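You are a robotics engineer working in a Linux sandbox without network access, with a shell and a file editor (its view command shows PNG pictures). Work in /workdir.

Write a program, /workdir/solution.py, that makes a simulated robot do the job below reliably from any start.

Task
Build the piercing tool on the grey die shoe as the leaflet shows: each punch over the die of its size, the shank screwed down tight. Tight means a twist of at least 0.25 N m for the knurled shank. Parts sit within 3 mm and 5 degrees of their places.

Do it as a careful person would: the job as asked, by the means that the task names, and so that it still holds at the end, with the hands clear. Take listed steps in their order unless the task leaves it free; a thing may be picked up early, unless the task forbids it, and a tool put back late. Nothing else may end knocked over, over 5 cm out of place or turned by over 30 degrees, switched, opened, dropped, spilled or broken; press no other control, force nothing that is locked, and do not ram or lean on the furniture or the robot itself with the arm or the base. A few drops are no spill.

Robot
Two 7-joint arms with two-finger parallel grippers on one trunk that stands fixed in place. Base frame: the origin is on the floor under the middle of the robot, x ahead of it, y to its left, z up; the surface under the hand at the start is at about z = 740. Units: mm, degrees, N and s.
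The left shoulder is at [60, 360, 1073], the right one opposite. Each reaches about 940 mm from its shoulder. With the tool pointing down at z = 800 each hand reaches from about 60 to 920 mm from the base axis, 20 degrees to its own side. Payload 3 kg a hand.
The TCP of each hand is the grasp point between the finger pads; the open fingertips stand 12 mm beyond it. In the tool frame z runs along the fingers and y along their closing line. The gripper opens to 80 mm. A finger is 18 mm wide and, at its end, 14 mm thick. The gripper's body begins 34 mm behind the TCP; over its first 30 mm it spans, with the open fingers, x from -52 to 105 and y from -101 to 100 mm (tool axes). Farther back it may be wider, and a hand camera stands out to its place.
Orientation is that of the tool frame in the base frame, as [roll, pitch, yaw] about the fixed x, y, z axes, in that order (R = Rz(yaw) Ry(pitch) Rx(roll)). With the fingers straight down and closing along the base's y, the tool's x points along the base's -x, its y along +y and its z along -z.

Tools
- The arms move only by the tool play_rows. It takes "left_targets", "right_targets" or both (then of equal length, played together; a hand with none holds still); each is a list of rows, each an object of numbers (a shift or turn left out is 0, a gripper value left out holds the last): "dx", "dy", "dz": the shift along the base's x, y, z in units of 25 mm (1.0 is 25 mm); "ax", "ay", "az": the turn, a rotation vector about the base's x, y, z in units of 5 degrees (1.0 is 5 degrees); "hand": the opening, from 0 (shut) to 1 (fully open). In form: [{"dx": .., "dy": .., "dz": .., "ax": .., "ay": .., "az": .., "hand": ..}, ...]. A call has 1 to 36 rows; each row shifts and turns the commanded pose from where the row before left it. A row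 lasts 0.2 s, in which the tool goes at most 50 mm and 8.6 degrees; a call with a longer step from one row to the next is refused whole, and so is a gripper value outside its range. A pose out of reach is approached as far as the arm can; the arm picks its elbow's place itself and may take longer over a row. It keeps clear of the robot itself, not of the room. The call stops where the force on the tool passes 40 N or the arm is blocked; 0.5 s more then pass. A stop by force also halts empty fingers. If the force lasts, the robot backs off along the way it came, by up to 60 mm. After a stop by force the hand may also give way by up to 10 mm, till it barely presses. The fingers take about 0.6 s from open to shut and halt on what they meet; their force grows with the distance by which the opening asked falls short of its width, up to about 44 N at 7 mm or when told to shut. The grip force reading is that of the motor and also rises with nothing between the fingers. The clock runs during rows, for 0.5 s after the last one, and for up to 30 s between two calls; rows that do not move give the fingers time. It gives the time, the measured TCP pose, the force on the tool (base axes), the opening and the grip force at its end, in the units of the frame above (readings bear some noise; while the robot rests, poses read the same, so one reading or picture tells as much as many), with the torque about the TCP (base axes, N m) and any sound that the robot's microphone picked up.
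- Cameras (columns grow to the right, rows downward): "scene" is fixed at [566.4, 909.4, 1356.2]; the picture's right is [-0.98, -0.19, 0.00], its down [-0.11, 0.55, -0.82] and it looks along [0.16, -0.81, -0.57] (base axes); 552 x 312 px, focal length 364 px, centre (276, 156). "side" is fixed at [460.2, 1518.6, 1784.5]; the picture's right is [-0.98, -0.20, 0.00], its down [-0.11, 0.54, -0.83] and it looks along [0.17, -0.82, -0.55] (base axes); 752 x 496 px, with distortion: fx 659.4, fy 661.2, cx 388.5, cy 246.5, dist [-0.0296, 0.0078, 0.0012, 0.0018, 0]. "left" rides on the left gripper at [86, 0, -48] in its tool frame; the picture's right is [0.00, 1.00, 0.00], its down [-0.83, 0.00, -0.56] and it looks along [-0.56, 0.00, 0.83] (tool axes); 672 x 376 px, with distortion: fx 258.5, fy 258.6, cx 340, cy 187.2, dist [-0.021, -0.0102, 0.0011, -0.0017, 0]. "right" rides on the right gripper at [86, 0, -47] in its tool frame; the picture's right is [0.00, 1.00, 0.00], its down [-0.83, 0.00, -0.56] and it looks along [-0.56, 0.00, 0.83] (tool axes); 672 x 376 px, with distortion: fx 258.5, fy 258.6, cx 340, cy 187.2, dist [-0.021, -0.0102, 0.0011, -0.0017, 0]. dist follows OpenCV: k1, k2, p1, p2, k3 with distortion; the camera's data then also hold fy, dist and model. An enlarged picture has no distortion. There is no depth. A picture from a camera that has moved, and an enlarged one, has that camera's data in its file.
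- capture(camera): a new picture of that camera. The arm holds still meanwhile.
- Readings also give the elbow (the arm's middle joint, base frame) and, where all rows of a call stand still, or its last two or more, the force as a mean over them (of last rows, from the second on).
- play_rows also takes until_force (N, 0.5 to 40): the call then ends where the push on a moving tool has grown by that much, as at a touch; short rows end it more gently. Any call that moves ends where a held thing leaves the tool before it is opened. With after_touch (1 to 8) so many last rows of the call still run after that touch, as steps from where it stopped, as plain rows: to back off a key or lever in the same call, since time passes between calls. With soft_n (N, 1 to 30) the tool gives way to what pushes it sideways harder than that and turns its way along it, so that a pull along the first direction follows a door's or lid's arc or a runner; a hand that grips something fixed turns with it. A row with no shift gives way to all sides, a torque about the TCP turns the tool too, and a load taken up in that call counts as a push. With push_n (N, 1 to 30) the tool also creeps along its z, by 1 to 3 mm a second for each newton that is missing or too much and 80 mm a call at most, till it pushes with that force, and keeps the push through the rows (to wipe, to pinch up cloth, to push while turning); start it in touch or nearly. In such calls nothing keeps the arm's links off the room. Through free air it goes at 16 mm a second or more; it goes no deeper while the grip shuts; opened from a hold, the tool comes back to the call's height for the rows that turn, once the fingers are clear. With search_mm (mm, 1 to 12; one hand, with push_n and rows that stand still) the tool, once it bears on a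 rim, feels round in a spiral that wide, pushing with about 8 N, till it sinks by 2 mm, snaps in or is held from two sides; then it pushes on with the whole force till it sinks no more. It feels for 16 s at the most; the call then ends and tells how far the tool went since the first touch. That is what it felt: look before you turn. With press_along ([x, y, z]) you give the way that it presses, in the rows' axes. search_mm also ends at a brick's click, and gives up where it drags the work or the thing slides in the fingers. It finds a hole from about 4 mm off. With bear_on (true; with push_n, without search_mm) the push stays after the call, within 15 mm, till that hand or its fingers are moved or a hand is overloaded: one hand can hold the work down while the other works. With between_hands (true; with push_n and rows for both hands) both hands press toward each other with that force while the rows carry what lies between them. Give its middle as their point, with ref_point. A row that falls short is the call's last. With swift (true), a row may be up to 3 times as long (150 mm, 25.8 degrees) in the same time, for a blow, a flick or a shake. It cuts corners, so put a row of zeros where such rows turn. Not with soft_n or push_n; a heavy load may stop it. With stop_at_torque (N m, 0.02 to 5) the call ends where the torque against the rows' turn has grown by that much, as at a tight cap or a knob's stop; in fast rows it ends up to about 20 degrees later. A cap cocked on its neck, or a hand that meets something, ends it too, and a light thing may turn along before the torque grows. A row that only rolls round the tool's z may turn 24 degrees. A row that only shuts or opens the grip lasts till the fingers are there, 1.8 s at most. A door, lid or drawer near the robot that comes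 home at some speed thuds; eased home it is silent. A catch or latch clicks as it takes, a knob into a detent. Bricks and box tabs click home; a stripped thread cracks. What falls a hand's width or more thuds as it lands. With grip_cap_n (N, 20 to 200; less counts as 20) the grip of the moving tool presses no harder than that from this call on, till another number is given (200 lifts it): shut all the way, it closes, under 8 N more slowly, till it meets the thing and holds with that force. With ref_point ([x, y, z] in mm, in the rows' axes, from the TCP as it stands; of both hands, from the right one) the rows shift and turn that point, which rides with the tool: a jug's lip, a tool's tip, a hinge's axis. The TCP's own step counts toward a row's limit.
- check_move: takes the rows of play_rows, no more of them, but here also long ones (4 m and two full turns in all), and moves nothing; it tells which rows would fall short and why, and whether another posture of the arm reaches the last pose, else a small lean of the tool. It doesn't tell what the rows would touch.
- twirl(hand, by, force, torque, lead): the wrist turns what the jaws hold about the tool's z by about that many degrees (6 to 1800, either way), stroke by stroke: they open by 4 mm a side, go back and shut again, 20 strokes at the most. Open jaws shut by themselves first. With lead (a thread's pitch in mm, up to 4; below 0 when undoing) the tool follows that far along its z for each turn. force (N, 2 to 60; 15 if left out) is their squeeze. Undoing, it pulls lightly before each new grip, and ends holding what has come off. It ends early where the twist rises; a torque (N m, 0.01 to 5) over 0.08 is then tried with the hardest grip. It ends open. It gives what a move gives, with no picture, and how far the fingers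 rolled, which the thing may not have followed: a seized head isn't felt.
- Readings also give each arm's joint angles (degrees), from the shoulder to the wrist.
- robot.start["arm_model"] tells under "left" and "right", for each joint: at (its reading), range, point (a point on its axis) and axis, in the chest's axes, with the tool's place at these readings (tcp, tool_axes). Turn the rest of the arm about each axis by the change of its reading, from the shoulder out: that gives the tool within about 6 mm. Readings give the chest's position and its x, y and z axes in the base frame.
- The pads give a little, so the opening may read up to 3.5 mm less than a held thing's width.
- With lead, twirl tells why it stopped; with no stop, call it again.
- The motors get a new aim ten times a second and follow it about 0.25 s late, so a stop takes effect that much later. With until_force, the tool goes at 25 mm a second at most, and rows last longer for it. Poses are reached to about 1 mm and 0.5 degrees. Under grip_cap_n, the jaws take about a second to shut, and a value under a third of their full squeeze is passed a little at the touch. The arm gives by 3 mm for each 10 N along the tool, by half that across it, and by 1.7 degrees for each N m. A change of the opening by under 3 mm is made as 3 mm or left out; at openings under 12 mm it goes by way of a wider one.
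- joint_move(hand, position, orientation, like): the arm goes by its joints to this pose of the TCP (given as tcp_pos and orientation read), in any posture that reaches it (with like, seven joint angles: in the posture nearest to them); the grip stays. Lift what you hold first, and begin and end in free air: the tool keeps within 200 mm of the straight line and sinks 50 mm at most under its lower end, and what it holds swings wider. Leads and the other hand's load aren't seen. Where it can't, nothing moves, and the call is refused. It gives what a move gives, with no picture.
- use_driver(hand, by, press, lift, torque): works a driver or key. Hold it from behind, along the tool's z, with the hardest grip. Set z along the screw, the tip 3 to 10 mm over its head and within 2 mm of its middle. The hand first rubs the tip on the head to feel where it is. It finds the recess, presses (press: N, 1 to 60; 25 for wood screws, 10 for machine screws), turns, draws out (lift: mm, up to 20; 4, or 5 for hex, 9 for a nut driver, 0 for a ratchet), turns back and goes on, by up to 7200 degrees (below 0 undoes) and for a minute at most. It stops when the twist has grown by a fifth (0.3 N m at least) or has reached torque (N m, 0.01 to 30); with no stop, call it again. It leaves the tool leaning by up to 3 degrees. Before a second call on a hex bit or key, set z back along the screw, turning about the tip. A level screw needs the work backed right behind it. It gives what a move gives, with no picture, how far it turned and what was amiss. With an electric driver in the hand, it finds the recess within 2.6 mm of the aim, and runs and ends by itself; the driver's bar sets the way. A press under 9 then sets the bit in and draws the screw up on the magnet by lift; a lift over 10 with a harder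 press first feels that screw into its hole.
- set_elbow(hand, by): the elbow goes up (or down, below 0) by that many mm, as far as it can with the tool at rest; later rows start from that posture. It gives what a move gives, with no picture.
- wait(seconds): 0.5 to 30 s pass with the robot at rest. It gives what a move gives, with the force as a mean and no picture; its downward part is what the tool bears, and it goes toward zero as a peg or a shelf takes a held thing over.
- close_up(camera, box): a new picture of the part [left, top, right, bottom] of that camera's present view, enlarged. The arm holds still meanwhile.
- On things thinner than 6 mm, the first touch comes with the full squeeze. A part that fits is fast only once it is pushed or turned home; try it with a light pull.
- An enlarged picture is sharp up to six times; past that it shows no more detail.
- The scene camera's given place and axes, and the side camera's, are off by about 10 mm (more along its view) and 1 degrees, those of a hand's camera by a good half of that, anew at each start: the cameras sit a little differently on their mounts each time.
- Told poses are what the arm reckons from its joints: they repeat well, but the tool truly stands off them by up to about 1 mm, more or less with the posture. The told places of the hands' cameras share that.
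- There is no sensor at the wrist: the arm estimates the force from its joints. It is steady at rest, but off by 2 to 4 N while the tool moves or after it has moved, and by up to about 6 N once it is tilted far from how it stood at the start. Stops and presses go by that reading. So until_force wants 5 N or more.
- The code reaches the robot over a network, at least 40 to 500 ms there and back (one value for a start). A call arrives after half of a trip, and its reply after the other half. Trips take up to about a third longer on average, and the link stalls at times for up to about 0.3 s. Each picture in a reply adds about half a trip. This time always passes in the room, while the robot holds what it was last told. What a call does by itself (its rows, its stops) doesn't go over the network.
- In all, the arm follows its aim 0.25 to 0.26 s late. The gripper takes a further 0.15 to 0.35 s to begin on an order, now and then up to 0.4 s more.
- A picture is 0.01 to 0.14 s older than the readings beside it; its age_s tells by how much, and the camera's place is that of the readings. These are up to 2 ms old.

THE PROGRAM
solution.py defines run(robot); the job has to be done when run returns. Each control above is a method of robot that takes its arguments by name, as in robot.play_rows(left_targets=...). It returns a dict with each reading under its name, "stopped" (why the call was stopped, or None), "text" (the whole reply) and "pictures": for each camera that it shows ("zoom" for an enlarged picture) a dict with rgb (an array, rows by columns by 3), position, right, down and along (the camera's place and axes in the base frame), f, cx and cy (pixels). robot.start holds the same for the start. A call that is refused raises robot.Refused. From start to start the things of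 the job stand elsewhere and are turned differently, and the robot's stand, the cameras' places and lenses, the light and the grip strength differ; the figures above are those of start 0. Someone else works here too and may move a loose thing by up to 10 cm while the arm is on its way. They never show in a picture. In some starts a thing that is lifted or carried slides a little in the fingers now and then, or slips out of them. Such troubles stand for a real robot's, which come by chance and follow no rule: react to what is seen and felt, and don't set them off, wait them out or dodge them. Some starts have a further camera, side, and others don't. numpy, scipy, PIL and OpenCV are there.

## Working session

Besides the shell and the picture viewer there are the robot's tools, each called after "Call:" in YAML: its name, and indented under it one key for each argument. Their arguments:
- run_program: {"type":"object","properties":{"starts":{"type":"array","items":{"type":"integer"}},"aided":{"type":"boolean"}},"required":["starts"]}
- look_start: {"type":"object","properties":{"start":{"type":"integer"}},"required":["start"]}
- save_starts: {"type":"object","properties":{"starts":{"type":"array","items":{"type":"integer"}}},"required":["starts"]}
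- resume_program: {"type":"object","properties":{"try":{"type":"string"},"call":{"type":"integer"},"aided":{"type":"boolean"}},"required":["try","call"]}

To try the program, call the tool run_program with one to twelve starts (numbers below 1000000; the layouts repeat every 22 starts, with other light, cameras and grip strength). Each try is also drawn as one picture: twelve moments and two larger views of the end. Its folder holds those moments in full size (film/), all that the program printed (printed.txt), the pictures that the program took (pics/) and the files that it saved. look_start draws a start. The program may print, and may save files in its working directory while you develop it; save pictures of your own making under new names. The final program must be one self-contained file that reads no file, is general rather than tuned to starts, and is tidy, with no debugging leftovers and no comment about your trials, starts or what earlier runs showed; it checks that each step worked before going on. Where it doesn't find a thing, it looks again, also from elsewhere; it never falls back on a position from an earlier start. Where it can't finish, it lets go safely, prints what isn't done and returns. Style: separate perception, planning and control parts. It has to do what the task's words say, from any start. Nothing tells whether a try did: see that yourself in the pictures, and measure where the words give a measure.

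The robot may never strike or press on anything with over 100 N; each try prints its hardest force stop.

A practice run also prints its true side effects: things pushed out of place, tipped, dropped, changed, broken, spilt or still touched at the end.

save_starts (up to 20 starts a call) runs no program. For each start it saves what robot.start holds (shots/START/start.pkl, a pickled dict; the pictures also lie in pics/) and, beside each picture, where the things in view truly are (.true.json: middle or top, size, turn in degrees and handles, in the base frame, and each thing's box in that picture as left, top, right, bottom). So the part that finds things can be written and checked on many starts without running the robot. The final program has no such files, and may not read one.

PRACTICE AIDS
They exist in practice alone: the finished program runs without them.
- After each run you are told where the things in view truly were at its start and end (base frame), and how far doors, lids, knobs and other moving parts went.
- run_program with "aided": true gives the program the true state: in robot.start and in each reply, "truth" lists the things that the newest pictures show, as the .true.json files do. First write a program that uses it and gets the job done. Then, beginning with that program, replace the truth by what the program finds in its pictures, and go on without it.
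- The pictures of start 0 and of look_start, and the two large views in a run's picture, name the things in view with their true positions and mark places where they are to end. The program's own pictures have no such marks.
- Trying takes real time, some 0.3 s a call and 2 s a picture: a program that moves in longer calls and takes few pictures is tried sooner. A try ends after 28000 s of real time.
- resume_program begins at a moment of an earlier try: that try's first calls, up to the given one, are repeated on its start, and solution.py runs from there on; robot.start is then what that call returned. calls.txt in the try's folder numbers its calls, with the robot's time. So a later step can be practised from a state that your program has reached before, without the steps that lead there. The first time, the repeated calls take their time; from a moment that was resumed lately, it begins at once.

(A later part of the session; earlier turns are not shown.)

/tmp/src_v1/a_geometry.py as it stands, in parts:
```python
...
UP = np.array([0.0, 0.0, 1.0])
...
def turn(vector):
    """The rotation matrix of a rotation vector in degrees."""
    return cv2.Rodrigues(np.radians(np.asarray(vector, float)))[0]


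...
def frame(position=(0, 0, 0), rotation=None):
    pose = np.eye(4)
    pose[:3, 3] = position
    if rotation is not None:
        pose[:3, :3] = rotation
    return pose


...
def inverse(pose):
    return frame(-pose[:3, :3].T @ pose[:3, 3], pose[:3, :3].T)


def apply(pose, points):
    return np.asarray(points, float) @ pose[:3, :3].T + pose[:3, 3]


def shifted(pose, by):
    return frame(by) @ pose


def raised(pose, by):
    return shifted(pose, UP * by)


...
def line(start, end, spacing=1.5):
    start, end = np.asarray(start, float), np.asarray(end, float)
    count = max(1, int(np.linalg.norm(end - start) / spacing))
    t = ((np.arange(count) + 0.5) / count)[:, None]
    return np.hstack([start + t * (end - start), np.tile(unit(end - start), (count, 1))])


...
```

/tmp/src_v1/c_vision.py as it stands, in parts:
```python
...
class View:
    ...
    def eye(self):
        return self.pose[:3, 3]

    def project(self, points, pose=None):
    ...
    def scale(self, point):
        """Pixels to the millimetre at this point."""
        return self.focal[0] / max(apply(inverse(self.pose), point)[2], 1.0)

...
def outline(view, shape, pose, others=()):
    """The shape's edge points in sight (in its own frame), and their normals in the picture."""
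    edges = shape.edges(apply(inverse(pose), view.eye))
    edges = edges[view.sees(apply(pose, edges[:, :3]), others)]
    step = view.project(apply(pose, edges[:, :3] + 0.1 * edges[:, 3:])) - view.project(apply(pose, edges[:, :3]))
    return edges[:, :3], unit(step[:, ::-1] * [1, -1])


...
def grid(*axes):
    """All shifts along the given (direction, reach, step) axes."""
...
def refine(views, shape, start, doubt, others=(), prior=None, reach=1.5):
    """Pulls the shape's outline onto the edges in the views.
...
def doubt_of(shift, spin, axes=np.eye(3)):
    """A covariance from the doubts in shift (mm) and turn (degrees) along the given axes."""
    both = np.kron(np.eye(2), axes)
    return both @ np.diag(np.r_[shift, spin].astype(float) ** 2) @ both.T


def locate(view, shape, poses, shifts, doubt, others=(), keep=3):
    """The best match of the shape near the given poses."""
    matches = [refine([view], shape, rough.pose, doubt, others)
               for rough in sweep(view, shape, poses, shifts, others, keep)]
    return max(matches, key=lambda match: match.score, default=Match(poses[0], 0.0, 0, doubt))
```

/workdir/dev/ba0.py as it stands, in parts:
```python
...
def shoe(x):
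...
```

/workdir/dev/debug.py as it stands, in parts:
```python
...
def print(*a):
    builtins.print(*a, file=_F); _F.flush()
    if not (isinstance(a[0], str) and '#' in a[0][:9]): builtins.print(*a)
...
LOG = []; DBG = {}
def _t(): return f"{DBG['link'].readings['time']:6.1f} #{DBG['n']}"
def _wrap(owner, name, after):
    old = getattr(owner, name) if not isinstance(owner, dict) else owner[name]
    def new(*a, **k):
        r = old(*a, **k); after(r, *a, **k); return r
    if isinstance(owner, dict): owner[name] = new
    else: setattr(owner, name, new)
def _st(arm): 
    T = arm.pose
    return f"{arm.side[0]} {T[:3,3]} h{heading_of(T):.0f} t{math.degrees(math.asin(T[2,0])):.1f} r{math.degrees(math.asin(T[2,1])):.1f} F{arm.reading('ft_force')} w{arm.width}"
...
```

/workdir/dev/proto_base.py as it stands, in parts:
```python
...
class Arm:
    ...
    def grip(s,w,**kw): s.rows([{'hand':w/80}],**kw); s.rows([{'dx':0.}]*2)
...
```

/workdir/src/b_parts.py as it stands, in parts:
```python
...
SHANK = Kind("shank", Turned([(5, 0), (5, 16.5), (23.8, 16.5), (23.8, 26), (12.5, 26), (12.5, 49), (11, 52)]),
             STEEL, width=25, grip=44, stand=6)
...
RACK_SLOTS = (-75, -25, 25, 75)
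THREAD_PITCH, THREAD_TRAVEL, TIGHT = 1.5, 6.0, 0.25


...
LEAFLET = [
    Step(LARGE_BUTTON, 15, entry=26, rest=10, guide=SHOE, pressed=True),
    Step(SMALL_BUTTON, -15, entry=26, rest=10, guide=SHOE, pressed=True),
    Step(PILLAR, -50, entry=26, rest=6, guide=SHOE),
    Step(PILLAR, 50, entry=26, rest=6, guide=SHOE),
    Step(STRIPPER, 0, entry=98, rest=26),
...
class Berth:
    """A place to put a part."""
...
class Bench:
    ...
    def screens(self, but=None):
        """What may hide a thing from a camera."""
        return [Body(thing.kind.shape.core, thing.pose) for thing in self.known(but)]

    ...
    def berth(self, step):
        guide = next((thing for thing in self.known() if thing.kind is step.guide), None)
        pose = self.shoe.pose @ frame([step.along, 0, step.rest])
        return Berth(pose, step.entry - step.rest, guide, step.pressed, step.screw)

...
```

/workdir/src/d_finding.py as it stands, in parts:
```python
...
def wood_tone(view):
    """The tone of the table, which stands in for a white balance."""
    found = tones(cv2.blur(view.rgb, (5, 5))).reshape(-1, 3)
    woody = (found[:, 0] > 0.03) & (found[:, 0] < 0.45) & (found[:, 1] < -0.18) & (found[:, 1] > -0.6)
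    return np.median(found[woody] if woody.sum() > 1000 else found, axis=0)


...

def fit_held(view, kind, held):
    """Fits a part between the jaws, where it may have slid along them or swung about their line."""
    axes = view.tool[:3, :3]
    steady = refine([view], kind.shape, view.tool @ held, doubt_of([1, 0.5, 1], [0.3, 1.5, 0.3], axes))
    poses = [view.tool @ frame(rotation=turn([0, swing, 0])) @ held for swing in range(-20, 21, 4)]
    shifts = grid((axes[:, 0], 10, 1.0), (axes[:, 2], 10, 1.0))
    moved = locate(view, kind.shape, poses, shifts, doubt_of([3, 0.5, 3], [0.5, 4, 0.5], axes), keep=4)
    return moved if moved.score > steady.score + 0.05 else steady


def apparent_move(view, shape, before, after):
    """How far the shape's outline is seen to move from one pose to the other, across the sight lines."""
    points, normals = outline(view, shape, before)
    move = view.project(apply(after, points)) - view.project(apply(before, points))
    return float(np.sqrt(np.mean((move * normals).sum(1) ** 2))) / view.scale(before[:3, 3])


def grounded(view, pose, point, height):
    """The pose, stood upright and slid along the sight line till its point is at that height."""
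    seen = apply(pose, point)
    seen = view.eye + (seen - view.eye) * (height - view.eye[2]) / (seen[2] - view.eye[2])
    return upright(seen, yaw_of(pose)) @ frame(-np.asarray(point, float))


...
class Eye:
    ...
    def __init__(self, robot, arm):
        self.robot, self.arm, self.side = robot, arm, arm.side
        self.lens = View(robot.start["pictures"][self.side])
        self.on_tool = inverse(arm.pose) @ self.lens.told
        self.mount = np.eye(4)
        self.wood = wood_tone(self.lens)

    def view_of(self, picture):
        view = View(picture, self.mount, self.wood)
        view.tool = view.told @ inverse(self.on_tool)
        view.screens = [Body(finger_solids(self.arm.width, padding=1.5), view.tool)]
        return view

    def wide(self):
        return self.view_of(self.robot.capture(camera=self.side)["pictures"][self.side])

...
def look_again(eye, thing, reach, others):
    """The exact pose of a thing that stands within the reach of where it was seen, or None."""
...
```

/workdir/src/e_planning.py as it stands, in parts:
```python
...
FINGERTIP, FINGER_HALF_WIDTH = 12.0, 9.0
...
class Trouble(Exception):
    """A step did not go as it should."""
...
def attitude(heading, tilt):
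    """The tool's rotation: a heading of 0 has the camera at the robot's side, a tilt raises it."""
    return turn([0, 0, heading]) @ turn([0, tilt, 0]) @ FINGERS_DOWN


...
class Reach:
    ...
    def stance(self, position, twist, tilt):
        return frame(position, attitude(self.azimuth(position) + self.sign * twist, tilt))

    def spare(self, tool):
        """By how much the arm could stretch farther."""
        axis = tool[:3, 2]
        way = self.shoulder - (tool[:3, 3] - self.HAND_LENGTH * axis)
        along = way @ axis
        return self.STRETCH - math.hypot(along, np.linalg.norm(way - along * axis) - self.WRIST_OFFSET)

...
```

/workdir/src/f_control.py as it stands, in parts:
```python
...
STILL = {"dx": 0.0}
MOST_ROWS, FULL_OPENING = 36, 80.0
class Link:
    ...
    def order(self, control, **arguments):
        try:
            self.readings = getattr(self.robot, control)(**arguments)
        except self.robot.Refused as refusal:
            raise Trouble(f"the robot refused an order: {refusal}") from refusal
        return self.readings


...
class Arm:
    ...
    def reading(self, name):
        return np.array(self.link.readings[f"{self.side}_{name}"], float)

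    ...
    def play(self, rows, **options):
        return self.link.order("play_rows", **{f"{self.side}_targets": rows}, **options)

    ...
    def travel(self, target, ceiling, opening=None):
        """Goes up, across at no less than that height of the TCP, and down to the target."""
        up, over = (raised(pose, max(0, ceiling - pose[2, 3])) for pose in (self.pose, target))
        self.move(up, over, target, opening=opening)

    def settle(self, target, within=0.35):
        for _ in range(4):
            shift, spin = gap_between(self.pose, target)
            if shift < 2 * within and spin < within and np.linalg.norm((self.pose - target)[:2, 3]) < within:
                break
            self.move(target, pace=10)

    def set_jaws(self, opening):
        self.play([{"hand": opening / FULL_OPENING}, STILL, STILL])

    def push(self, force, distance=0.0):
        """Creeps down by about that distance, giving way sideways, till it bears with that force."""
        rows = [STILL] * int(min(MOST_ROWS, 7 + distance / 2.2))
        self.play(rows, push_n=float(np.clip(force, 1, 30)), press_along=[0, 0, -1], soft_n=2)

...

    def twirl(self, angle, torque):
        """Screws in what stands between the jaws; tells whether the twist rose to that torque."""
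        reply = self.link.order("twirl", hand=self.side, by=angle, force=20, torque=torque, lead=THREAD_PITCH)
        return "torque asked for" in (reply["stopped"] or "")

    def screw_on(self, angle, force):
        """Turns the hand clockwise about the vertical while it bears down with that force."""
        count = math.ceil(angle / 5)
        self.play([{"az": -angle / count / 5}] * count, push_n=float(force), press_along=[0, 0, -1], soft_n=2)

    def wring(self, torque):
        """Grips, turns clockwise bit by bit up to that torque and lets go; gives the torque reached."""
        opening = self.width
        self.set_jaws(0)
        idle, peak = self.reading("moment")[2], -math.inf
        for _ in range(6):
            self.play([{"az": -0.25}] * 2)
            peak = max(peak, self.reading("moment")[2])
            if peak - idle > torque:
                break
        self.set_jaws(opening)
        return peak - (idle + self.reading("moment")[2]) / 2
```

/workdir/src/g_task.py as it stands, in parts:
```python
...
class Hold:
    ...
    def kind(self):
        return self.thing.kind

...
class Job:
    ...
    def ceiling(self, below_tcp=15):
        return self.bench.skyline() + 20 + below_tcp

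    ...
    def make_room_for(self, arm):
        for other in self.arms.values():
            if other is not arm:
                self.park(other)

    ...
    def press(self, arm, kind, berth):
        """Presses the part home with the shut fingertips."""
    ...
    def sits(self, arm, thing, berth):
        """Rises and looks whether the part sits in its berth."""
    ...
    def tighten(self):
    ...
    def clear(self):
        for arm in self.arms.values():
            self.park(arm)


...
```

```bash
cd /workdir && cat src/g_task.py; cat dev/debug.py dev/build.sh dev/exp.sh dev/exp_head.py dev/logs.py dev/lib.py
```

```text
# ----------------------------------------------------------------------------------------------
# The job
# ----------------------------------------------------------------------------------------------

ATTEMPTS = 5
LOOKOUTS = [("left", (640, 280, 1020)), ("right", (640, -150, 1020)), ("left", (700, 100, 1000)),
            ("right", (660, -330, 1000)), ("left", (660, 470, 1000))]
PARKING = (680, 520, 1000)
FAR_VIEWS = [(40, 0, 210), (-60, 0, 210), (-170, 0, 210), (0, 0, 330), (-150, 25, 230), (-185, 40, 220)]
NEAR_VIEWS = [(-180, 35, 130), (-150, 42, 130), (-180, 0, 110), (0, 0, 110)]


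@dataclass
class Hold:
    """A part in a hand."""
    arm: Arm
    thing: Thing
    pose: np.ndarray    # in the tool's frame
    home: Berth

    @property
    def kind(self):
        return self.thing.kind

    @property
    def firm(self):
        return abs(self.arm.width - self.kind.width + 0.6) < 2.5

    def over(self, berth):
        """The height of the part over its place in the berth."""
        return (self.arm.pose @ self.pose)[2, 3] - berth.pose[2, 3]


class Job:
    def __init__(self, robot):
        link = Link(robot)
        self.arms = {side: Arm(link, side) for side in ("left", "right")}
        self.eyes = {arm: Eye(robot, arm) for arm in self.arms.values()}
        self.bench = Bench()
        self.sightings = []
        self.delivered = {}
        self.to_do = [f"fit the {step.kind.name}" for step in LEAFLET] + ["tighten the shank"]

    def build(self):
        self.survey()
        for step in LEAFLET:
            self.persist(self.fit, step)
        self.persist(self.tighten)

    def persist(self, action, *arguments):
        for attempt in range(1, ATTEMPTS + 1):
            try:
                action(*arguments)
                self.to_do.pop(0)
                return
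            except Trouble as trouble:
                if attempt == ATTEMPTS:
                    raise
                print(f"Trying again to {self.to_do[0]}: {trouble}.")

    # Getting about

    def ceiling(self, below_tcp=15):
        return self.bench.skyline() + 20 + below_tcp

    def park(self, arm):
        place = np.multiply(PARKING, [1, arm.reach.sign, 1])
        if np.linalg.norm(arm.pose[:3, 3] - place) > 20:
            arm.travel(arm.reach.stance(place, 0, 0), self.ceiling() + 40)

    def make_room_for(self, arm):
        for other in self.arms.values():
            if other is not arm:
                self.park(other)

    def look_out(self, side, position):
        """Takes a camera to a lookout and gives its eye."""
        arm = self.arms[side]
        self.make_room_for(arm)
        arm.travel(frame(position, attitude(0, 0)), self.ceiling() + 40, opening=FULL_OPENING)
        eye = self.eyes[arm]
        eye.wood = wood_tone(eye.wide())
        return eye

    # Surveying

    def survey(self):
        """Finds the shoe, learns the cameras' mounts from it and finds the parts."""
        self.find_shoe()
        for views in (FAR_VIEWS, NEAR_VIEWS):
            for arm in self.arms.values():
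                self.sight_shoe(arm, views)
            self.bench.forget_loose_parts()
            self.search()

    def find_shoe(self):
        for side, position in LOOKOUTS:
            eye = self.look_out(side, position)
            if any(self.note_shoe(eye, rough) for rough in spot(eye.wide(), SHOE, TABLE_HEIGHT)):
                return
        raise Trouble("the die shoe is nowhere to be seen")

    def note_shoe(self, eye, rough):
        """Takes a picture of the shoe and lets it improve the shoe's pose and the cameras' mounts."""
        first = all(sighting.side != eye.side for sighting in self.sightings)
        view = eye.close(SHOE.shape, rough, 30 if first else 14)
        match = fit_upright(view, SHOE, rough, 24 if first else 10, self.bench.screens(but=self.bench.shoe), lift=6)
        if match.score < SHOE.sure:
            return False
        self.sightings.append(sighting_of(eye.side, view, match))
        self.bench.shoe.pose, mounts = calibrate(self.sightings)
        for each in self.eyes.values():
            each.mount = mounts[each.side]
        return True

    def sight_shoe(self, arm, views):
        self.make_room_for(arm)
        eye, shoe = self.eyes[arm], self.bench.shoe
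        for twist, tilt, distance in views:
            top = apply(shoe.pose, [0, 0, SHOE.shape.height])
            tool = eye.viewpoint(top, arm.reach.stance(top, twist, tilt)[:3, :3], distance)
            if arm.reach.strain(tool) + crowding(tool, FULL_OPENING, self.bench, self.bench.obstacles()) < 15:
                arm.travel(tool, self.ceiling(), opening=FULL_OPENING)
                self.note_shoe(eye, shoe.pose)

    def search(self):
        """Looks from one place after another till nothing is missing."""
        for side, position in LOOKOUTS:
            if self.bench.missing():
                look_round(self.look_out(side, position), self.bench)

    # Fitting a part

    def fit(self, step):
        berth = self.bench.berth(step)
        if step not in self.delivered:
            self.delivered[step] = self.deliver(step.kind, berth)
        hold = self.delivered[step]
        if step.pressed:
            self.press(hold.arm, step.kind, berth)
        if not self.sits(hold.arm, hold.thing, berth):
            raise Trouble(f"the {step.kind.name} is not seen at its place")
        hold.thing.pose, hold.thing.fitted = berth.pose, True

    def deliver(self, kind, berth):
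        """Fetches a part of this kind and lets go of it in the berth."""
        if any(thing.kind is kind for thing in self.bench.missing()):
            self.search()
        things = [thing for thing in self.bench.known() if thing.kind is kind and not thing.fitted]
        if not things:
            raise Trouble(f"the {kind.name} is nowhere to be seen")
        hold = self.take(plan_grasp(self.arms.values(), things, berth, self.bench))
        try:
            self.place(hold, berth)
        except Trouble:
            if hold.firm:
                self.place(hold, hold.home)
                hold.thing.pose = hold.home.pose
            raise
        return hold

    def take(self, grasp):
        arm, thing, kind = grasp.arm, grasp.thing, grasp.thing.kind
        eye, others = self.eyes[arm], self.bench.screens(but=thing)
        above = kind.shape.height - kind.grip + finger_drop(grasp.tool) + 10
        self.make_room_for(arm)
        arm.travel(raised(grasp.tool, above), self.ceiling(), opening=grasp.opening)
        pose = look_again(eye, thing, 6, others)
        if pose is None:
            self.lose(arm, thing)
            raise Trouble(f"the {kind.name} is not where it was")
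        tool = pose @ inverse(thing.pose) @ grasp.tool
        thing.pose = pose
        arm.settle(raised(tool, above), within=0.6)
        arm.move(tool, pace=5, until_force=14)
        arm.settle(tool, within=0.5)
        arm.set_jaws(0)
        arm.play([STILL] * 3)
        hold = Hold(arm, thing, inverse(arm.pose) @ pose, self.bench.home(thing))
        if not hold.firm:
            arm.set_jaws(grasp.opening)
            self.lose(arm, thing)
            raise Trouble(f"the jaws did not close on the {kind.name}")
        pose = look_again(eye, thing, 2, others)
        if pose is not None:
            hold.pose = inverse(arm.pose) @ pose
        thing.pose = None
        arm.move(raised(arm.pose, 26), pace=7)
        return hold

    def lose(self, arm, thing):
        """Backs off and looks for a part that is not where it was thought to be."""
        thing.pose = None
        arm.move(raised(arm.pose, max(0, self.bench.level + 220 - arm.height)), opening=FULL_OPENING)
        look_round(self.eyes[arm], self.bench)

    def place(self, hold, berth):
        for attempts_left in (2, 1, 0):
            try:
                self.bring(hold, berth)
                self.insert(hold, berth)
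                return
            except Trouble as trouble:
                if not attempts_left or not hold.firm:
                    raise
                print(f"Aiming again: {trouble}.")
                hold.arm.move(raised(hold.arm.pose, max(0, berth.depth + 9 - hold.over(berth))), pace=7)

    def bring(self, hold, berth):
        """Carries the part to just over its berth."""
        arm, kind, eye = hold.arm, hold.kind, self.eyes[hold.arm]
        for attempt in range(3):
            _, tool = plan_placing(arm.reach, kind, hold.pose, berth, self.bench, self.bench.obstacles())
            if tool is None:
                raise Trouble(f"the {kind.name} cannot be brought to its place as it is held")
            arm.travel(raised(tool, berth.depth + 9), self.ceiling(max(15, kind.grip)))
            if not self.has_slid(hold):
                break
        if berth.guide is not None:
            tool = shifted(tool, offset_of_mouth(eye, berth, hold, self.bench))
        arm.settle(raised(tool, berth.depth + 2.5))

    def has_slid(self, hold):
        """Checks that the part is still in the hand, and notes where if it has moved there."""
        if not hold.firm:
            raise Trouble(f"the {hold.kind.name} slipped out of the fingers")
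        view = self.eyes[hold.arm].close(hold.kind.shape, hold.arm.pose @ hold.pose, 14)
        match = fit_held(view, hold.kind, hold.pose)
        seen = inverse(view.tool) @ match.pose
        moved = apparent_move(view, hold.kind.shape, view.tool @ hold.pose, match.pose)
        slid = match.score > hold.kind.sure and moved > 0.9
        if slid:
            shift, swing = gap_between(seen, hold.pose)
            print(f"The {hold.kind.name} has slid by {shift:.1f} mm and {swing:.1f} degrees in the fingers.")
            hold.pose = seen
        return slid

    def insert(self, hold, berth):
        """Pushes the part in as far as the fingers can, and lets go."""
        arm, kind = hold.arm, hold.kind
        seated = raised(arm.pose, -hold.over(berth))
        lowest = lowest_hold(berth, seated)[2, 3] - seated[2, 3]
        on_rim = berth.depth - 1.2 if berth.depth > 5 else berth.depth + 2
        force = light = max(6.0, arm.reading("ft_force")[2] + 5)
        arm.push(light, 4)
        if hold.over(berth) > on_rim:
            arm.feel_for_hole(light + 2, 3)
        if hold.over(berth) > on_rim:
            raise Trouble(f"the {kind.name} does not find its way in")
        while hold.over(berth) > lowest + 1.2 and force < kind.force + light:
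            before = hold.over(berth)
            arm.push(force, before - lowest)
            force += 6 * (before - hold.over(berth) < 3)
        if berth.screw:
            arm.screw_on(berth.screw, light)
        arm.push(1)
        arm.set_jaws(kind.width + RELEASE)

    def press(self, arm, kind, berth):
        """Presses the part home with the shut fingertips."""
        top = apply(berth.pose, [0, 0, kind.shape.height])
        tool = frame(top, arm.pose[:3, :3]) @ frame(-lowest_edge(arm.pose))
        arm.move(raised(arm.pose, max(0, tool[2, 3] + 20 - arm.height)), pace=10)
        arm.move(raised(tool, 16), opening=0)
        arm.settle(raised(tool, 12), within=0.6)
        for force in (10, 20, 30):
            arm.push(min(force, kind.force), arm.height - tool[2, 3])
            if arm.height < tool[2, 3] + 0.6:
                break
        proud = arm.height - tool[2, 3]
        arm.push(1)
        if proud > 1.5:
            raise Trouble(f"the {kind.name} stands {proud:.1f} mm too high")

    def sits(self, arm, thing, berth):
        """Rises and looks whether the part sits in its berth."""
        kind = thing.kind
        top = apply(berth.pose, [0, 0, kind.shape.height])
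        arm.move(raised(arm.pose, max(0, max(top[2] + 50, berth.mouth[2] + 30) - arm.height)), pace=15)
        arm.set_jaws(min(FULL_OPENING, kind.width + 36))
        view = self.eyes[arm].close(kind.shape, berth.pose, 10)
        match = fit_upright(view, kind, berth.pose, 3, self.bench.screens(but=thing))
        shift, spin = gap_between(match.pose, berth.pose)
        return match.score > kind.sure and shift < 3 and (spin < 4 or kind.shape.round)

    # Tightening the shank

    def tighten(self):
        shank = next(thing for thing in self.bench.parts if thing.kind is SHANK)
        seat = Berth(raised(self.bench.berth(LEAFLET[-1]).pose, -THREAD_TRAVEL))
        arm = self.reach_round(shank)
        height = arm.height
        tight = any(arm.twirl(900, 0.4) for _ in range(3))
        shank.pose = raised(shank.pose, max(arm.height - height, seat.pose[2, 3] - shank.pose[2, 3]))
        if not tight:
            raise Trouble("the shank does not come tight")
        torque = arm.wring(0.45)
        if torque < TIGHT + 0.05:
            raise Trouble(f"the shank took only {torque:.2f} N m")
        if not self.sits(arm, shank, seat):
            raise Trouble("the shank is not seen screwed down")
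        print(f"The shank is tightened with {torque:.2f} N m.")

    def reach_round(self, shank):
        """Puts a pair of open jaws round the shank, along its axis; gives their arm."""
        point = apply(shank.pose, [0, 0, SHANK.grip])
        arm = max(self.arms.values(), key=lambda arm: arm.reach.spare(arm.reach.stance(point, 0, 0)))
        tool = arm.reach.stance(point, -45, 0)
        self.make_room_for(arm)
        arm.travel(raised(tool, 30), self.ceiling(), opening=SHANK.width + 14)
        pose = look_again(self.eyes[arm], shank, 3, self.bench.screens(but=shank))
        if pose is None:
            raise Trouble("the shank is not seen in its hole")
        tool = shifted(tool, (pose - shank.pose)[:3, 3])
        arm.settle(raised(tool, 30))
        arm.move(tool, pace=5, until_force=14)
        arm.settle(tool)
        return arm

    def clear(self):
        for arm in self.arms.values():
            self.park(arm)


def run(robot):
    job = Job(robot)
    try:
        job.build()
    except Trouble as trouble:
        print(f"Stopped: {trouble}. Not done: {', '.join(job.to_do)}.")
    else:
        print("The piercing tool is built and its shank is tight.")
    job.clear()


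# ---- development logging
import hashlib, pickle, copy, sys, builtins
_F = open('log.txt', 'w')
def print(*a):
    builtins.print(*a, file=_F); _F.flush()
    if not (isinstance(a[0], str) and '#' in a[0][:9]): builtins.print(*a)
np.set_printoptions(suppress=True, linewidth=200, precision=2)
LOG = []; DBG = {}
def _t(): return f"{DBG['link'].readings['time']:6.1f} #{DBG['n']}"
def _wrap(owner, name, after):
    old = getattr(owner, name) if not isinstance(owner, dict) else owner[name]
    def new(*a, **k):
        r = old(*a, **k); after(r, *a, **k); return r
    if isinstance(owner, dict): owner[name] = new
    else: setattr(owner, name, new)
def _st(arm): 
    T = arm.pose
    return f"{arm.side[0]} {T[:3,3]} h{heading_of(T):.0f} t{math.degrees(math.asin(T[2,0])):.1f} r{math.degrees(math.asin(T[2,1])):.1f} F{arm.reading('ft_force')} w{arm.width}"
def _truth(kind, pose):
    key = kind.name.split()[-2:] if 'spring' not in kind.name else ['spring']
    c = apply(pose, [0, 0, kind.shape.height / 2])
    ts = [t for t in DBG.get('truth', []) if all(k in t['name'] for k in kind.name.split()[-3:])]
    if not ts: return ''
    t = min(ts, key=lambda t: np.linalg.norm(c - t['centre']))
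    return f" err{c - t['centre']} tilt{t['tilt']}"
def _rec(tag, view, kind, rough, m, others):
    v = copy.copy(view); v._slopes = {}; h = hashlib.md5(view.rgb.tobytes()).hexdigest(); v.rgb = None
    LOG.append(dict(tag=tag, n=DBG['n'], md5=h, view=v.__dict__ | {'screens': [(b.pose, [(type(s).__name__, s.__dict__) for s in b.solids]) for b in view.screens]},
                    kind=kind.name, rough=rough, pose=m.pose, score=m.score, truth=DBG.get('truth'),
                    others=[(b.pose, [(type(s).__name__, s.__dict__) for s in b.solids]) for b in others]))
    print(_t(), f"  {tag} {kind.name} {m.score:.2f} n{m.count} {m.pose[:3,3]} d{m.pose[:3,3]-rough[:3,3]} y{yaw_of(m.pose):.1f} l{lean_of(m.pose):.1f}" + _truth(kind, m.pose))
_wrap(globals(), 'fit_upright', lambda r, view, kind, rough, reach, others=(), *a, **k: _rec('fit', view, kind, rough, r, others))
_wrap(globals(), 'face_likeness', lambda r, *a: print(_t(), f'     tint {r:.2f}'))
for _name in DEBUG_FITS if 'DEBUG_FITS' in globals() else []: pass
if 'find_guide' in globals(): _wrap(globals(), 'find_guide', lambda r, view, thing, others: _rec('guide', view, thing.kind, thing.pose, r, others))
if 'fit_held' in globals(): _wrap(globals(), 'fit_held', lambda r, view, kind, held, *a, **k: _rec('held', view, kind, view.tool @ held, r, []))
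_wrap(globals(), 'calibrate', lambda r, s: print(_t(), '  cal', r[0][:3, 3], f'{yaw_of(r[0]):.2f}', *[np.r_[m[:3, 3], turn_vector(m[:3, :3])] for m in r[1].values()]))
_wrap(globals(), 'plan_grasp', lambda g, *a: print(_t(), f"PLAN {g.thing.kind.name} {g.arm.side} cost {g.cost:.0f} twist {g.arm.reach.twist(g.tool):.0f} tilt {math.degrees(math.asin(g.tool[2,0])):.0f} at {g.tool[:3,3]}"))
_wrap(Arm, 'push', lambda r, arm, force, *a, **k: print(_t(), f'  push {force:.0f}', _st(arm)))
_wrap(Arm, 'feel_for_hole', lambda r, arm, *a: print(_t(), '  FEEL', _st(arm), arm.link.readings['stopped']))
_wrap(Arm, 'settle', lambda r, arm, target, **k: print(_t(), '  settle', _st(arm), 'off', arm.pose[:3, 3] - target[:3, 3]))
_wrap(Arm, 'travel', lambda r, arm, *a, **k: print(_t(), '  travel', _st(arm), arm.reading('joint angles').round().astype(int)))
_wrap(Arm, 'twirl', lambda r, arm, *a, **k: print(_t(), '  twirl', r, arm.link.readings['fingers rolled'], _st(arm)))
_wrap(Arm, 'wring', lambda r, arm, *a: print(_t(), f'  wring {r:.2f}', _st(arm)))
_wrap(Arm, 'screw_on', lambda r, arm, *a: print(_t(), f'  screw', _st(arm)))
_wrap(globals(), 'apparent_move', lambda r, *a: print(_t(), f'     moved {r:.2f}'))
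_wrap(Job, 'take', lambda r, job, g: print(_t(), '  took', _st(g.arm), 'grip', g.arm.reading('grip_force'), 'held', (r if isinstance(r, np.ndarray) else r.pose)[:3, 3]))
_wrap(Link, '__init__', lambda r, link, robot: DBG.update(link=link))
class _Spy:
    def __init__(s, robot): s.r = robot; s.start = robot.start; s.Refused = robot.Refused
    def __getattr__(s, name):
        def call(**k):
            DBG['n'] += 1; r = getattr(s.r, name)(**k)
            if r.get('truth') is not None and r.get('pictures'): DBG['truth'] = r['truth']
            ex = [l[:200] for l in r['text'].split('\n') if not l.startswith(('left_', 'right_', 'chest', 'time', 'left joints', 'right joints', 'stops so far', 'fingers rolled', 'strokes'))]
            if ex and name not in ('capture', 'close_up'): print(_t(), '  !', ex)
            return r
        return call
_run = run
def run(robot):
    DBG['n'] = 0
    try: _run(_Spy(robot))
    finally:
        pickle.dump(LOG, open('log.pkl', 'wb'))
        sys.stdout.flush()
#!/bin/bash
# dev/build.sh [d]  -> solution.py (d = with development logging)
cd /workdir; cat src/*.py > solution.py; [ "$1" = d ] && cat dev/debug.py >> solution.py; python3 -c "import ast;ast.parse(open('solution.py').read())"; wc -l solution.py
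#!/bin/bash
# dev/exp.sh file.py -> solution.py = src + debug helpers + experiment's run()
cd /workdir; cat src/*.py dev/debug.py > solution.py; cat dev/exp_head.py "$1" >> solution.py; python3 -c "import ast;ast.parse(open('solution.py').read())"

def setup(robot):
    DBG['n'] = 0
    spy = _Spy(robot)
    r = robot.play_rows(left_targets=[{'dx': 0.}])
    link = Link(spy); link.readings = r
    arms = {}
    for side in ('left', 'right'):
        a = Arm.__new__(Arm); a.link, a.side = link, side
        a.reach = Reach.__new__(Reach); a.reach.sign = 1 if side == 'left' else -1; a.reach.shoulder = np.array([60, 360. * a.reach.sign, 1073])
        arms[side] = a
    return spy, link, arms['left'], arms['right']
def tr(spy, *names, cam='left'):
    r = spy.capture(camera=cam)
    print('    ', [(t['name'][-8:], t['centre'], t['yaw'], t['tilt']) for t in r['truth'] if any(n in t['name'] for n in names)])
def say(tag, arm): print(_t(), tag, _st(arm), 'M', arm.reading('moment'), 'g', arm.reading('grip_force'))
exec(open('/workdir/dev/lib.py').read())
import hashlib, os
def bodies(spec):
    return [Body([globals()[n](**d) for n,d in sol], pose) for pose,sol in spec]
KINDS={k.name:k for k in globals().values() if isinstance(k,Kind)}
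def load_log(run):
    run=glob.glob(f'/workdir/runs/{run}*')[0]
    cache=run+'/md5.pkl'
    if os.path.exists(cache): md=pickle.load(open(cache,'rb'))
    else:
        md={hashlib.md5(np.ascontiguousarray(cv2.imread(f)[...,::-1]).tobytes()).hexdigest():f for f in glob.glob(run+'/pics/*.png')}
        pickle.dump(md,open(cache,'wb'))
    L=pickle.load(open(run+'/log.pkl','rb'))
    for e in L: e['file']=md.get(e['md5'])
    return L
def view_of(e):
    v=View.__new__(View); v.__dict__.update(e['view']); v.screens=bodies(e['view']['screens']); v._slopes={}
    v.rgb=np.ascontiguousarray(cv2.imread(e['file'])[...,::-1]); return v
import glob,pickle,sys
exec(''.join(open(f).read() for f in sorted(glob.glob('/workdir/src/*.py'))))
np.set_printoptions(suppress=True,linewidth=200,precision=2)
def overlay(view,items,k=2,others=()):
    im=cv2.resize(view.rgb[...,::-1],None,fx=k,fy=k,interpolation=cv2.INTER_CUBIC)
    for shape,pose in items:
        p,n=outline(view,shape,pose,others)
        for u in view.project(apply(pose,p)): cv2.circle(im,tuple(int(round(((c+.5)*k-.5)*16)) for c in u),12,(0,255,0),-1,cv2.LINE_AA,4)
    return im
def tile(ims,cols,out):
    h=max(i.shape[0] for i in ims); w=max(i.shape[1] for i in ims)
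    ims=[cv2.copyMakeBorder(i,0,h-i.shape[0],0,w-i.shape[1],0) for i in ims]
    while len(ims)%cols: ims.append(ims[0]*0)
    cv2.imwrite(out,np.vstack([np.hstack(ims[i:i+cols]) for i in range(0,len(ims),cols)]))
import json
def load(path):
    d=json.load(open(path[:-4]+'.json')); d['rgb']=cv2.imread(path)[...,::-1]; return d
```

```bash
cd /workdir && ls runs | tail -12; ls runs/024_start1* | head -20; grep -n "left the tool" -B14 -A6 runs/024_start1_*/log.txt runs/024_start1/log.txt 2>/dev/null | cut -c1-230 | head -60
```

```text
016_start1
017_start0
018_start0
019_start0
020_start0
021_start0
022_start0
023_start0
024_start1
024_start12
024_start2
024_start3
runs/024_start1:
calls.txt
film
film.png
log.pkl
log.txt
pics
printed.txt
solution.py

runs/024_start12:
calls.txt
film
film.png
log.pkl
log.txt
pics
printed.txt
solution.py
runs/024_start1/log.txt-260- 486.0 #269      moved 0.64
runs/024_start1/log.txt-261- 490.9 #273   settle l [790.2 131.  856.1] h-90 t0.7 r-0.1 F[ 0.4 -1.2 -4.6] w51.6 off [ 0.19 -0.09  0.1 ]
runs/024_start1/log.txt-262- 493.2 #274   push 6 l [790.1 130.9 833.2] h-90 t0.2 r0.1 F[ 0.  -0.7 -3.2] w51.6
runs/024_start1/log.txt-263- 495.8 #275   push 6 l [790.5 130.4 827.8] h-89 t0.2 r-0.1 F[0.8 1.  2.5] w51.6
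runs/024_start1/log.txt-264- 497.9 #276   push 1 l [789.5 130.3 827.6] h-89 t0.2 r-0.3 F[ 0.7  0.6 -3.4] w51.6
runs/024_start1/log.txt-265- 503.1 #280   fit top plate 0.70 n390 [789.71 130.8  812.87] d[-0.1   0.82  1.04] y-89.3 l0.3 err[-0.3   0.76  0.87] tilt0
runs/024_start1/log.txt-266- 503.1 #280 PLAN large punch right cost 31 twist -180 tilt 28 at [ 820.01 -209.42  807.83]
runs/024_start1/log.txt-267- 507.8 #281   travel l [ 679.2  519.4 1000.7] h14 t-0.2 r0.0 F[ 0.1 -1.  -0.1] w79.6 [ -7  20  -8 103   3  57  -2]
runs/024_start1/log.txt-268- 514.9 #282   travel r [ 818.6 -209.   835.2] h-169 t27.8 r-0.2 F[-1.6  0.9  1.9] w30.8 [  -7   51   20   89  -40   17 -153]
runs/024_start1/log.txt-269- 514.9 #283   fit large punch 0.65 n124 [ 819.42 -210.03  744.24] d[-0.59 -0.6   0.41] y90.1 l0.2 err[-0.49  0.03  0.24] tilt0
runs/024_start1/log.txt-270- 518.8 #286   settle r [ 819.5 -209.8  835.1] h-169 t27.7 r-0.2 F[-1.7  1.1  0.8] w30.8 off [0.08 0.15 0.45]
runs/024_start1/log.txt-271- 521.0 #287   settle r [ 819.7 -210.1  808.2] h-169 t28.1 r-0.1 F[-1.7  0.7  1.7] w30.8 off [ 0.28 -0.15  0.37]
runs/024_start1/log.txt-272- 524.0 #290   fit large punch 0.56 n96 [ 819.27 -210.18  744.21] d[-0.15 -0.24  0.38] y90.1 l0.1 err[-0.67 -0.12  0.21] tilt0
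runs/024_start1/log.txt-273- 526.1 #291   took r [ 819.6 -210.3  834.2] h-169 t28.0 r-0.1 F[-0.5  1.1  0.2] w16.0 grip 38.6 held [-30.73  -0.12  56.45]
runs/024_start1/log.txt:274: 526.1 #292   ! ['stopped in row 3 (right hand): the held thing left the tool; the commanded pose is now the measured one']
runs/024_start1/log.txt:275:Trying again to fit the large punch: the right arm was stopped: stopped in row 3 (right hand): the held thing left the tool; the commanded pose is now the measured one.
runs/024_start1/log.txt-276- 533.9 #293   travel r [ 678.7 -520.6 1001.2] h-14 t0.1 r-0.0 F[-1.1  0.4  0.5] w0.0 [ -4  20 -12 103   5  58  -3]
runs/024_start1/log.txt-277- 536.4 #294   travel l [ 640.3  279.9 1019.8] h0 t0.1 r-0.0 F[-0.5 -0.9 -0.5] w79.6 [  6   9   2 114   0  56   8]
runs/024_start1/log.txt-278- 536.4 #297   fit large punch 0.04 n135 [ 819.43 -105.81  743.78] d[-0.04  3.43 -0.05] y90.1 l0.0 err[ 41.43 122.2   29.78] tilt87
runs/024_start1/log.txt-279- 536.4 #298   fit large punch 0.03 n137 [820.15 -56.82 743.82] d[ 0.73  2.42 -0.01] y90.1 l0.0 err[ 42.16 171.2   29.82] tilt87
runs/024_start1/log.txt-280- 540.2 #299   travel l [ 680.   520.8 1000.4] h14 t0.1 r0.2 F[-0.3 -1.2 -0.8] w79.6 [ -7  20  -8 102   3  58  -2]
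runs/024_start1/log.txt-281- 543.5 #300   travel r [ 640.8 -149.6 1019.2] h0 t0.0 r-0.2 F[-2.6  0.7  1.1] w79.6 [ 18  15   3 107  -1  58  20]
```

```bash
cd /workdir && grep -n "left the tool" -B12 -A3 runs/024_start2*/log.txt | cut -c1-230 | head -40; grep -n "" runs/024_start2*/calls.txt | sed -n 360,372p | cut -c1-400;  grep -n "" runs/024_start1_*/calls.txt | sed -n 286,295p | cut -c1-400
```

```text
314- 606.8 #347   settle r [789.5 144.3 863.6] h-145 t38.7 r0.2 F[-2.   0.8 -2.5] w0.0 off [-0.11 -0.21 -0.07]
315- 609.9 #348   push 10 r [790.3 144.8 851.4] h-144 t38.8 r-0.4 F[-0.7 -0.1  9.2] w0.0
316- 612.0 #349   push 1 r [789.9 144.6 851.4] h-144 t38.4 r-0.4 F[-0.3  1.1  0.4] w0.0
317- 615.4 #352   fit small punch 0.71 n75 [790.28 144.48 771.18] d[ 0.28 -0.23  0.5 ] y-90.4 l0.1 err[-0.66  0.48  0.18] tilt0
318- 615.4 #352 PLAN shank left cost 25 twist -180 tilt 16 at [ 699.55 -179.99  789.68]
319- 623.4 #353   travel r [ 681.  -518.6 1001.8] h-15 t0.0 r0.1 F[-1.3  0.6 -1.9] w49.3 [  3  21 -19 102   8  58  -5]
320- 631.1 #354   travel l [ 700.6 -180.4  823. ] h140 t16.0 r-0.1 F[ 0.   1.  -2.7] w39.1 [  24   72   32   51  -39   49 -166]
321- 631.1 #355   fit shank 0.52 n276 [ 700.44 -180.7   746.72] d[ 0.88 -0.72  1.04] y-0.0 l0.1 err[ 0.47 -0.67  0.72] tilt0
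322- 633.6 #357   settle l [ 699.8 -179.9  822. ] h140 t16.0 r-0.1 F[-0.1  0.9 -2.4] w39.1 off [-0.13  0.19  0.3 ]
323- 640.3 #362   settle l [ 699.6 -180.8  790.3] h140 t16.0 r-0.3 F[-0.3 -0.7 -0.5] w39.1 off [-0.33 -0.71  0.62]
324- 643.2 #365   fit shank 0.52 n199 [ 700.56 -180.79  746.35] d[ 0.64 -0.7   0.67] y-0.0 l0.2 err[ 0.54 -0.72  0.35] tilt0
325- 645.3 #366   took l [ 699.6 -180.5  815.7] h140 t15.7 r0.1 F[-1.   0.4 -3.9] w24.5 grip 35.5 held [-12.31  -0.57  43.1 ]
326: 645.3 #367   ! ['stopped in row 4 (left hand): the held thing left the tool; the commanded pose is now the measured one']
327:Trying again to fit the shank: the left arm was stopped: stopped in row 4 (left hand): the held thing left the tool; the commanded pose is now the measured one.
328- 653.8 #368   travel l [ 638.8  281.8 1019. ] h0 t-0.2 r-0.2 F[-0.5  0.8 -0.2] w80.0 [  6   9   1 115   0  56   8]
329- 653.8 #371   fit shank 0.09 n188 [923.4   28.29 745.74] d[-11.1    9.79   0.06] y-0.0 l0.0 err[322.41 251.29  10.74] tilt116
330- 653.8 #371      tint 0.00
360:360 638.1 s play_rows
361:361 639.2 s play_rows
362:362 640.3 s play_rows
363:363 642.0 s play_rows
364:364 643.2 s play_rows
365:365 643.4 s close_up
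366:366 645.3 s play_rows
367:367 646.6 s play_rows
368:368 653.8 s play_rows
369:369 654.0 s capture
370:370 654.2 s capture
371:371 654.6 s close_up
372:372 654.9 s close_upgrep: runs/024_start1_*/calls.txt: No such file or directory
```

```bash
cd /workdir && python3 - <<'E'
import re
def sub(f,a,b):
    s=open(f).read(); assert s.count(a)==1,(f,a,s.count(a)); open(f,'w').write(s.replace(a,b))
f='src/f_control.py'
sub(f,'''    def push(self, force, distance=0.0):''','''    def grip(self, width):
        """Shuts the jaws on a thing of that width, with a halt just before they meet it."""
        for _ in range(3):
            near = [{"hand": (width + 2.5) / FULL_OPENING}, STILL] * (self.width > width + 6)
            if not self.play(near + [{"hand": 0.0}] + [STILL] * 5)["stopped"]:
                break

    def grips(self, width):
        return abs(self.width - width + 0.6) < 2.5 and self.reading("grip_force") > 10

    def push(self, force, distance=0.0):''')
s=open(f).read()
i=s.index('    def twirl(');j=s.index('    def screw_on(')
s=s[:i]+'''    def twirl(self, angle, torque):
        """Screws in what stands between the jaws; tells whether it came to a stop."""
        reply = self.link.order("twirl", hand=self.side, by=angle, force=20, torque=torque, lead=THREAD_PITCH)
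        return bool(reply["stopped"])

'''+s[j:]
i=s.index('    def wring(')
s=s[:i]+'''    def wring(self, width, torque):
        """Grips, turns clockwise bit by bit up to that torque and lets go; gives the torque reached."""
        opening = self.width
        self.grip(width)
        idle, peak = self.reading("moment")[2], -math.inf
        for _ in range(12):
            self.play([{"az": -0.2}] * 2 + [STILL] * 3)
            peak = max(peak, self.reading("moment")[2])
            if peak - idle > torque:
                break
        self.set_jaws(opening)
        return peak - (idle + self.reading("moment")[2]) / 2
'''
open(f,'w').write(s)

f='src/b_parts.py'
sub(f,'''THREAD_PITCH, THREAD_TRAVEL, TIGHT = 1.5, 6.0, 0.25''','''THREAD_PITCH, THREAD_TRAVEL, TIGHT = 1.5, 6.0, 0.25
KNURL_WIDTH, KNURL_GRIP = 47.6, 26.0''')

f='src/d_finding.py'
s=open(f).read()
i=s.index('def fit_held(');j=s.index('def grounded(')
s=s[:i]+'''def fit_held(view, kind, held):
    """Fits a part between the jaws, where it may have slid down or swung about their line."""
    across = view.tool[:3, 1]
    axes = np.stack([np.cross(across, UP), across, UP], 1)
    steady = refine([view], kind.shape, view.tool @ held, doubt_of([0.4, 0.4, 2], [0.2, 1, 0.2], axes))
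    poses = [view.tool @ frame(rotation=turn([0, swing, 0])) @ held for swing in range(-20, 21, 4)]
    shifts = grid((axes[:, 0], 6, 1.0), (UP, 12, 1.0))
    moved = locate(view, kind.shape, poses, shifts, doubt_of([2, 0.5, 3], [0.5, 4, 0.5], axes), keep=4)
    return moved if moved.score > steady.score + 0.05 else steady


def apparent_move(view, shape, before, after):
    """How far the shape's outline is seen to move from one pose to the other, across the sight lines."""
    points, normals = outline(view, shape, before)
    move = view.project(apply(after, points)) - view.project(apply(before, points))
    return float(np.sqrt(np.mean((move * normals).sum(1) ** 2))) / view.scale(before[:3, 3])


'''+s[j:]
open(f,'w').write(s)
sub(f,'''        self.mount = np.eye(4)
        self.wood = wood_tone(self.lens)
''','''        self.mount = np.eye(4)
        self.wood = wood_tone(self.lens)
        self.tool = arm.pose    # at the last picture, which tells it more exactly than the arm does
''')
sub(f,'''        view.tool = view.told @ inverse(self.on_tool)''','''        view.tool = self.tool = view.told @ inverse(self.on_tool)''')

f='src/g_task.py'
sub(f,'''        return abs(self.arm.width - self.kind.width + 0.6) < 2.5''','''        return self.arm.grips(self.kind.width)''')
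sub(f,'''        arm.set_jaws(0)
        arm.play([STILL] * 3)
        hold =''','''        arm.grip(kind.width)
        hold =''')
sub(f,'''            hold.pose = inverse(arm.pose) @ pose
''','''            hold.pose = inverse(eye.tool) @ pose
''')
sub(f,'''        if step.pressed:
            self.press(hold.arm, step.kind, berth)
''','''        proud = self.press(hold.arm, step.kind, berth) if step.pressed else 0
        if proud > 1.5:
            raise Trouble(f"the {step.kind.name} stands {proud:.1f} mm too high")
''')
sub(f,'''        """Presses the part home with the shut fingertips."""''','''        """Presses the part home with the shut fingertips; tells how far it stands too high."""''')
sub(f,'''        arm.push(1)
        if proud > 1.5:
            raise Trouble(f"the {kind.name} stands {proud:.1f} mm too high")
''','''        arm.push(1)
        return proud
''')
s=open(f).read()
i=s.index('    def tighten(');j=s.index('    def clear(')
s=s[:i]+'''    def tighten(self):
        """Runs the shank down by its spigot, feels that it is down and wrings it by its knurl."""
        shank = next(thing for thing in self.bench.parts if thing.kind is SHANK)
        seat = Berth(raised(self.bench.berth(LEAFLET[-1]).pose, -THREAD_TRAVEL))
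        point = apply(shank.pose, [0, 0, SHANK.grip])
        arm = max(self.arms.values(), key=lambda arm: arm.reach.spare(arm.reach.stance(point, 0, 0)))
        self.reach_round(arm, shank, arm.reach.stance(point, -45, 0), SHANK.width)
        if not any(arm.twirl(900, 0.3) for _ in range(3)):
            raise Trouble("the shank turns without end")
        proud = self.press(arm, SHANK, seat)
        shank.pose = raised(seat.pose, proud * (proud > 1.5))
        if proud > 1.5:
            raise Trouble(f"the shank stands {proud:.1f} mm too high")
        tools = [seat.pose @ frame([0, 0, KNURL_GRIP], attitude(heading, 0)) for heading in (10, 190)]
        self.reach_round(arm, shank, min(tools, key=arm.reach.strain), KNURL_WIDTH)
        torque = arm.wring(KNURL_WIDTH, 0.45)
        if torque < TIGHT + 0.08:
            raise Trouble(f"the shank took only {torque:.2f} N m")
        if not self.sits(arm, shank, seat):
            raise Trouble("the shank is not seen screwed down")
        print(f"The shank is tightened with {torque:.2f} N m.")

    def reach_round(self, arm, shank, tool, width):
        """Puts the open jaws round the shank where it is that wide."""
        above = apply(shank.pose, [0, 0, SHANK.shape.height])[2] + FINGERTIP + 10 - tool[2, 3]
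        self.make_room_for(arm)
        arm.travel(raised(tool, above), self.ceiling(), opening=width + 14)
        pose = look_again(self.eyes[arm], shank, 3, self.bench.screens(but=shank))
        if pose is None:
            raise Trouble("the shank is not seen in its hole")
        tool = shifted(tool, (pose - shank.pose)[:3, 3])
        arm.settle(raised(tool, above))
        arm.move(tool, pace=5, until_force=14)
        arm.settle(tool)

'''+s[j:]
open(f,'w').write(s)

f='dev/debug.py'
sub(f,'''            DBG['n'] += 1; r = getattr(s.r, name)(**k)
''','''            _dump(); DBG['n'] += 1; r = getattr(s.r, name)(**k)
''')
sub(f,'''class _Spy:''','''STATES = {}
_wrap(Job, '__init__', lambda r, job, robot: DBG.update(job=job, start={k: v for k, v in robot.start.items() if k != 'truth'} | {'pictures': {c: {k: v for k, v in p.items() if k != 'rgb'} for c, p in robot.start.get('pictures', {}).items()}}))
_wrap(Arm, 'grip', lambda r, arm, *a: print(_t(), '  grip', _st(arm), arm.reading('grip_force'), 'M', arm.reading('moment')))
def _dump():
    job = DBG.get('job')
    if job is None: return
    b = job.bench
    STATES[DBG['n']] = dict(todo=len(job.to_do), parts=[(t.pose, t.fitted) for t in b.parts], shoe=b.shoe.pose, rack=b.rack.pose, holder=b.holder,
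                            eyes={e.side: (e.mount, e.wood, e.on_tool) for e in job.eyes.values()})
class _Spy:''')
sub(f,'''        pickle.dump(LOG, open('log.pkl', 'wb'))
''','''        pickle.dump(LOG, open('log.pkl', 'wb')); pickle.dump((DBG.get('start'), STATES), open('states.pkl', 'wb'))
''')
sub(f,'''            if ex and name''','''            if name == 'play_rows' and any(row.get('az') == -0.2 for rows in k.values() if isinstance(rows, list) for row in rows if isinstance(row, dict)): print(_t(), '     M', r['left_moment'], r['right_moment'], r['left_orientation'][2], r['right_orientation'][2])
            if ex and name''')
E
dev/build.sh d
```

```text
1598 solution.py
```

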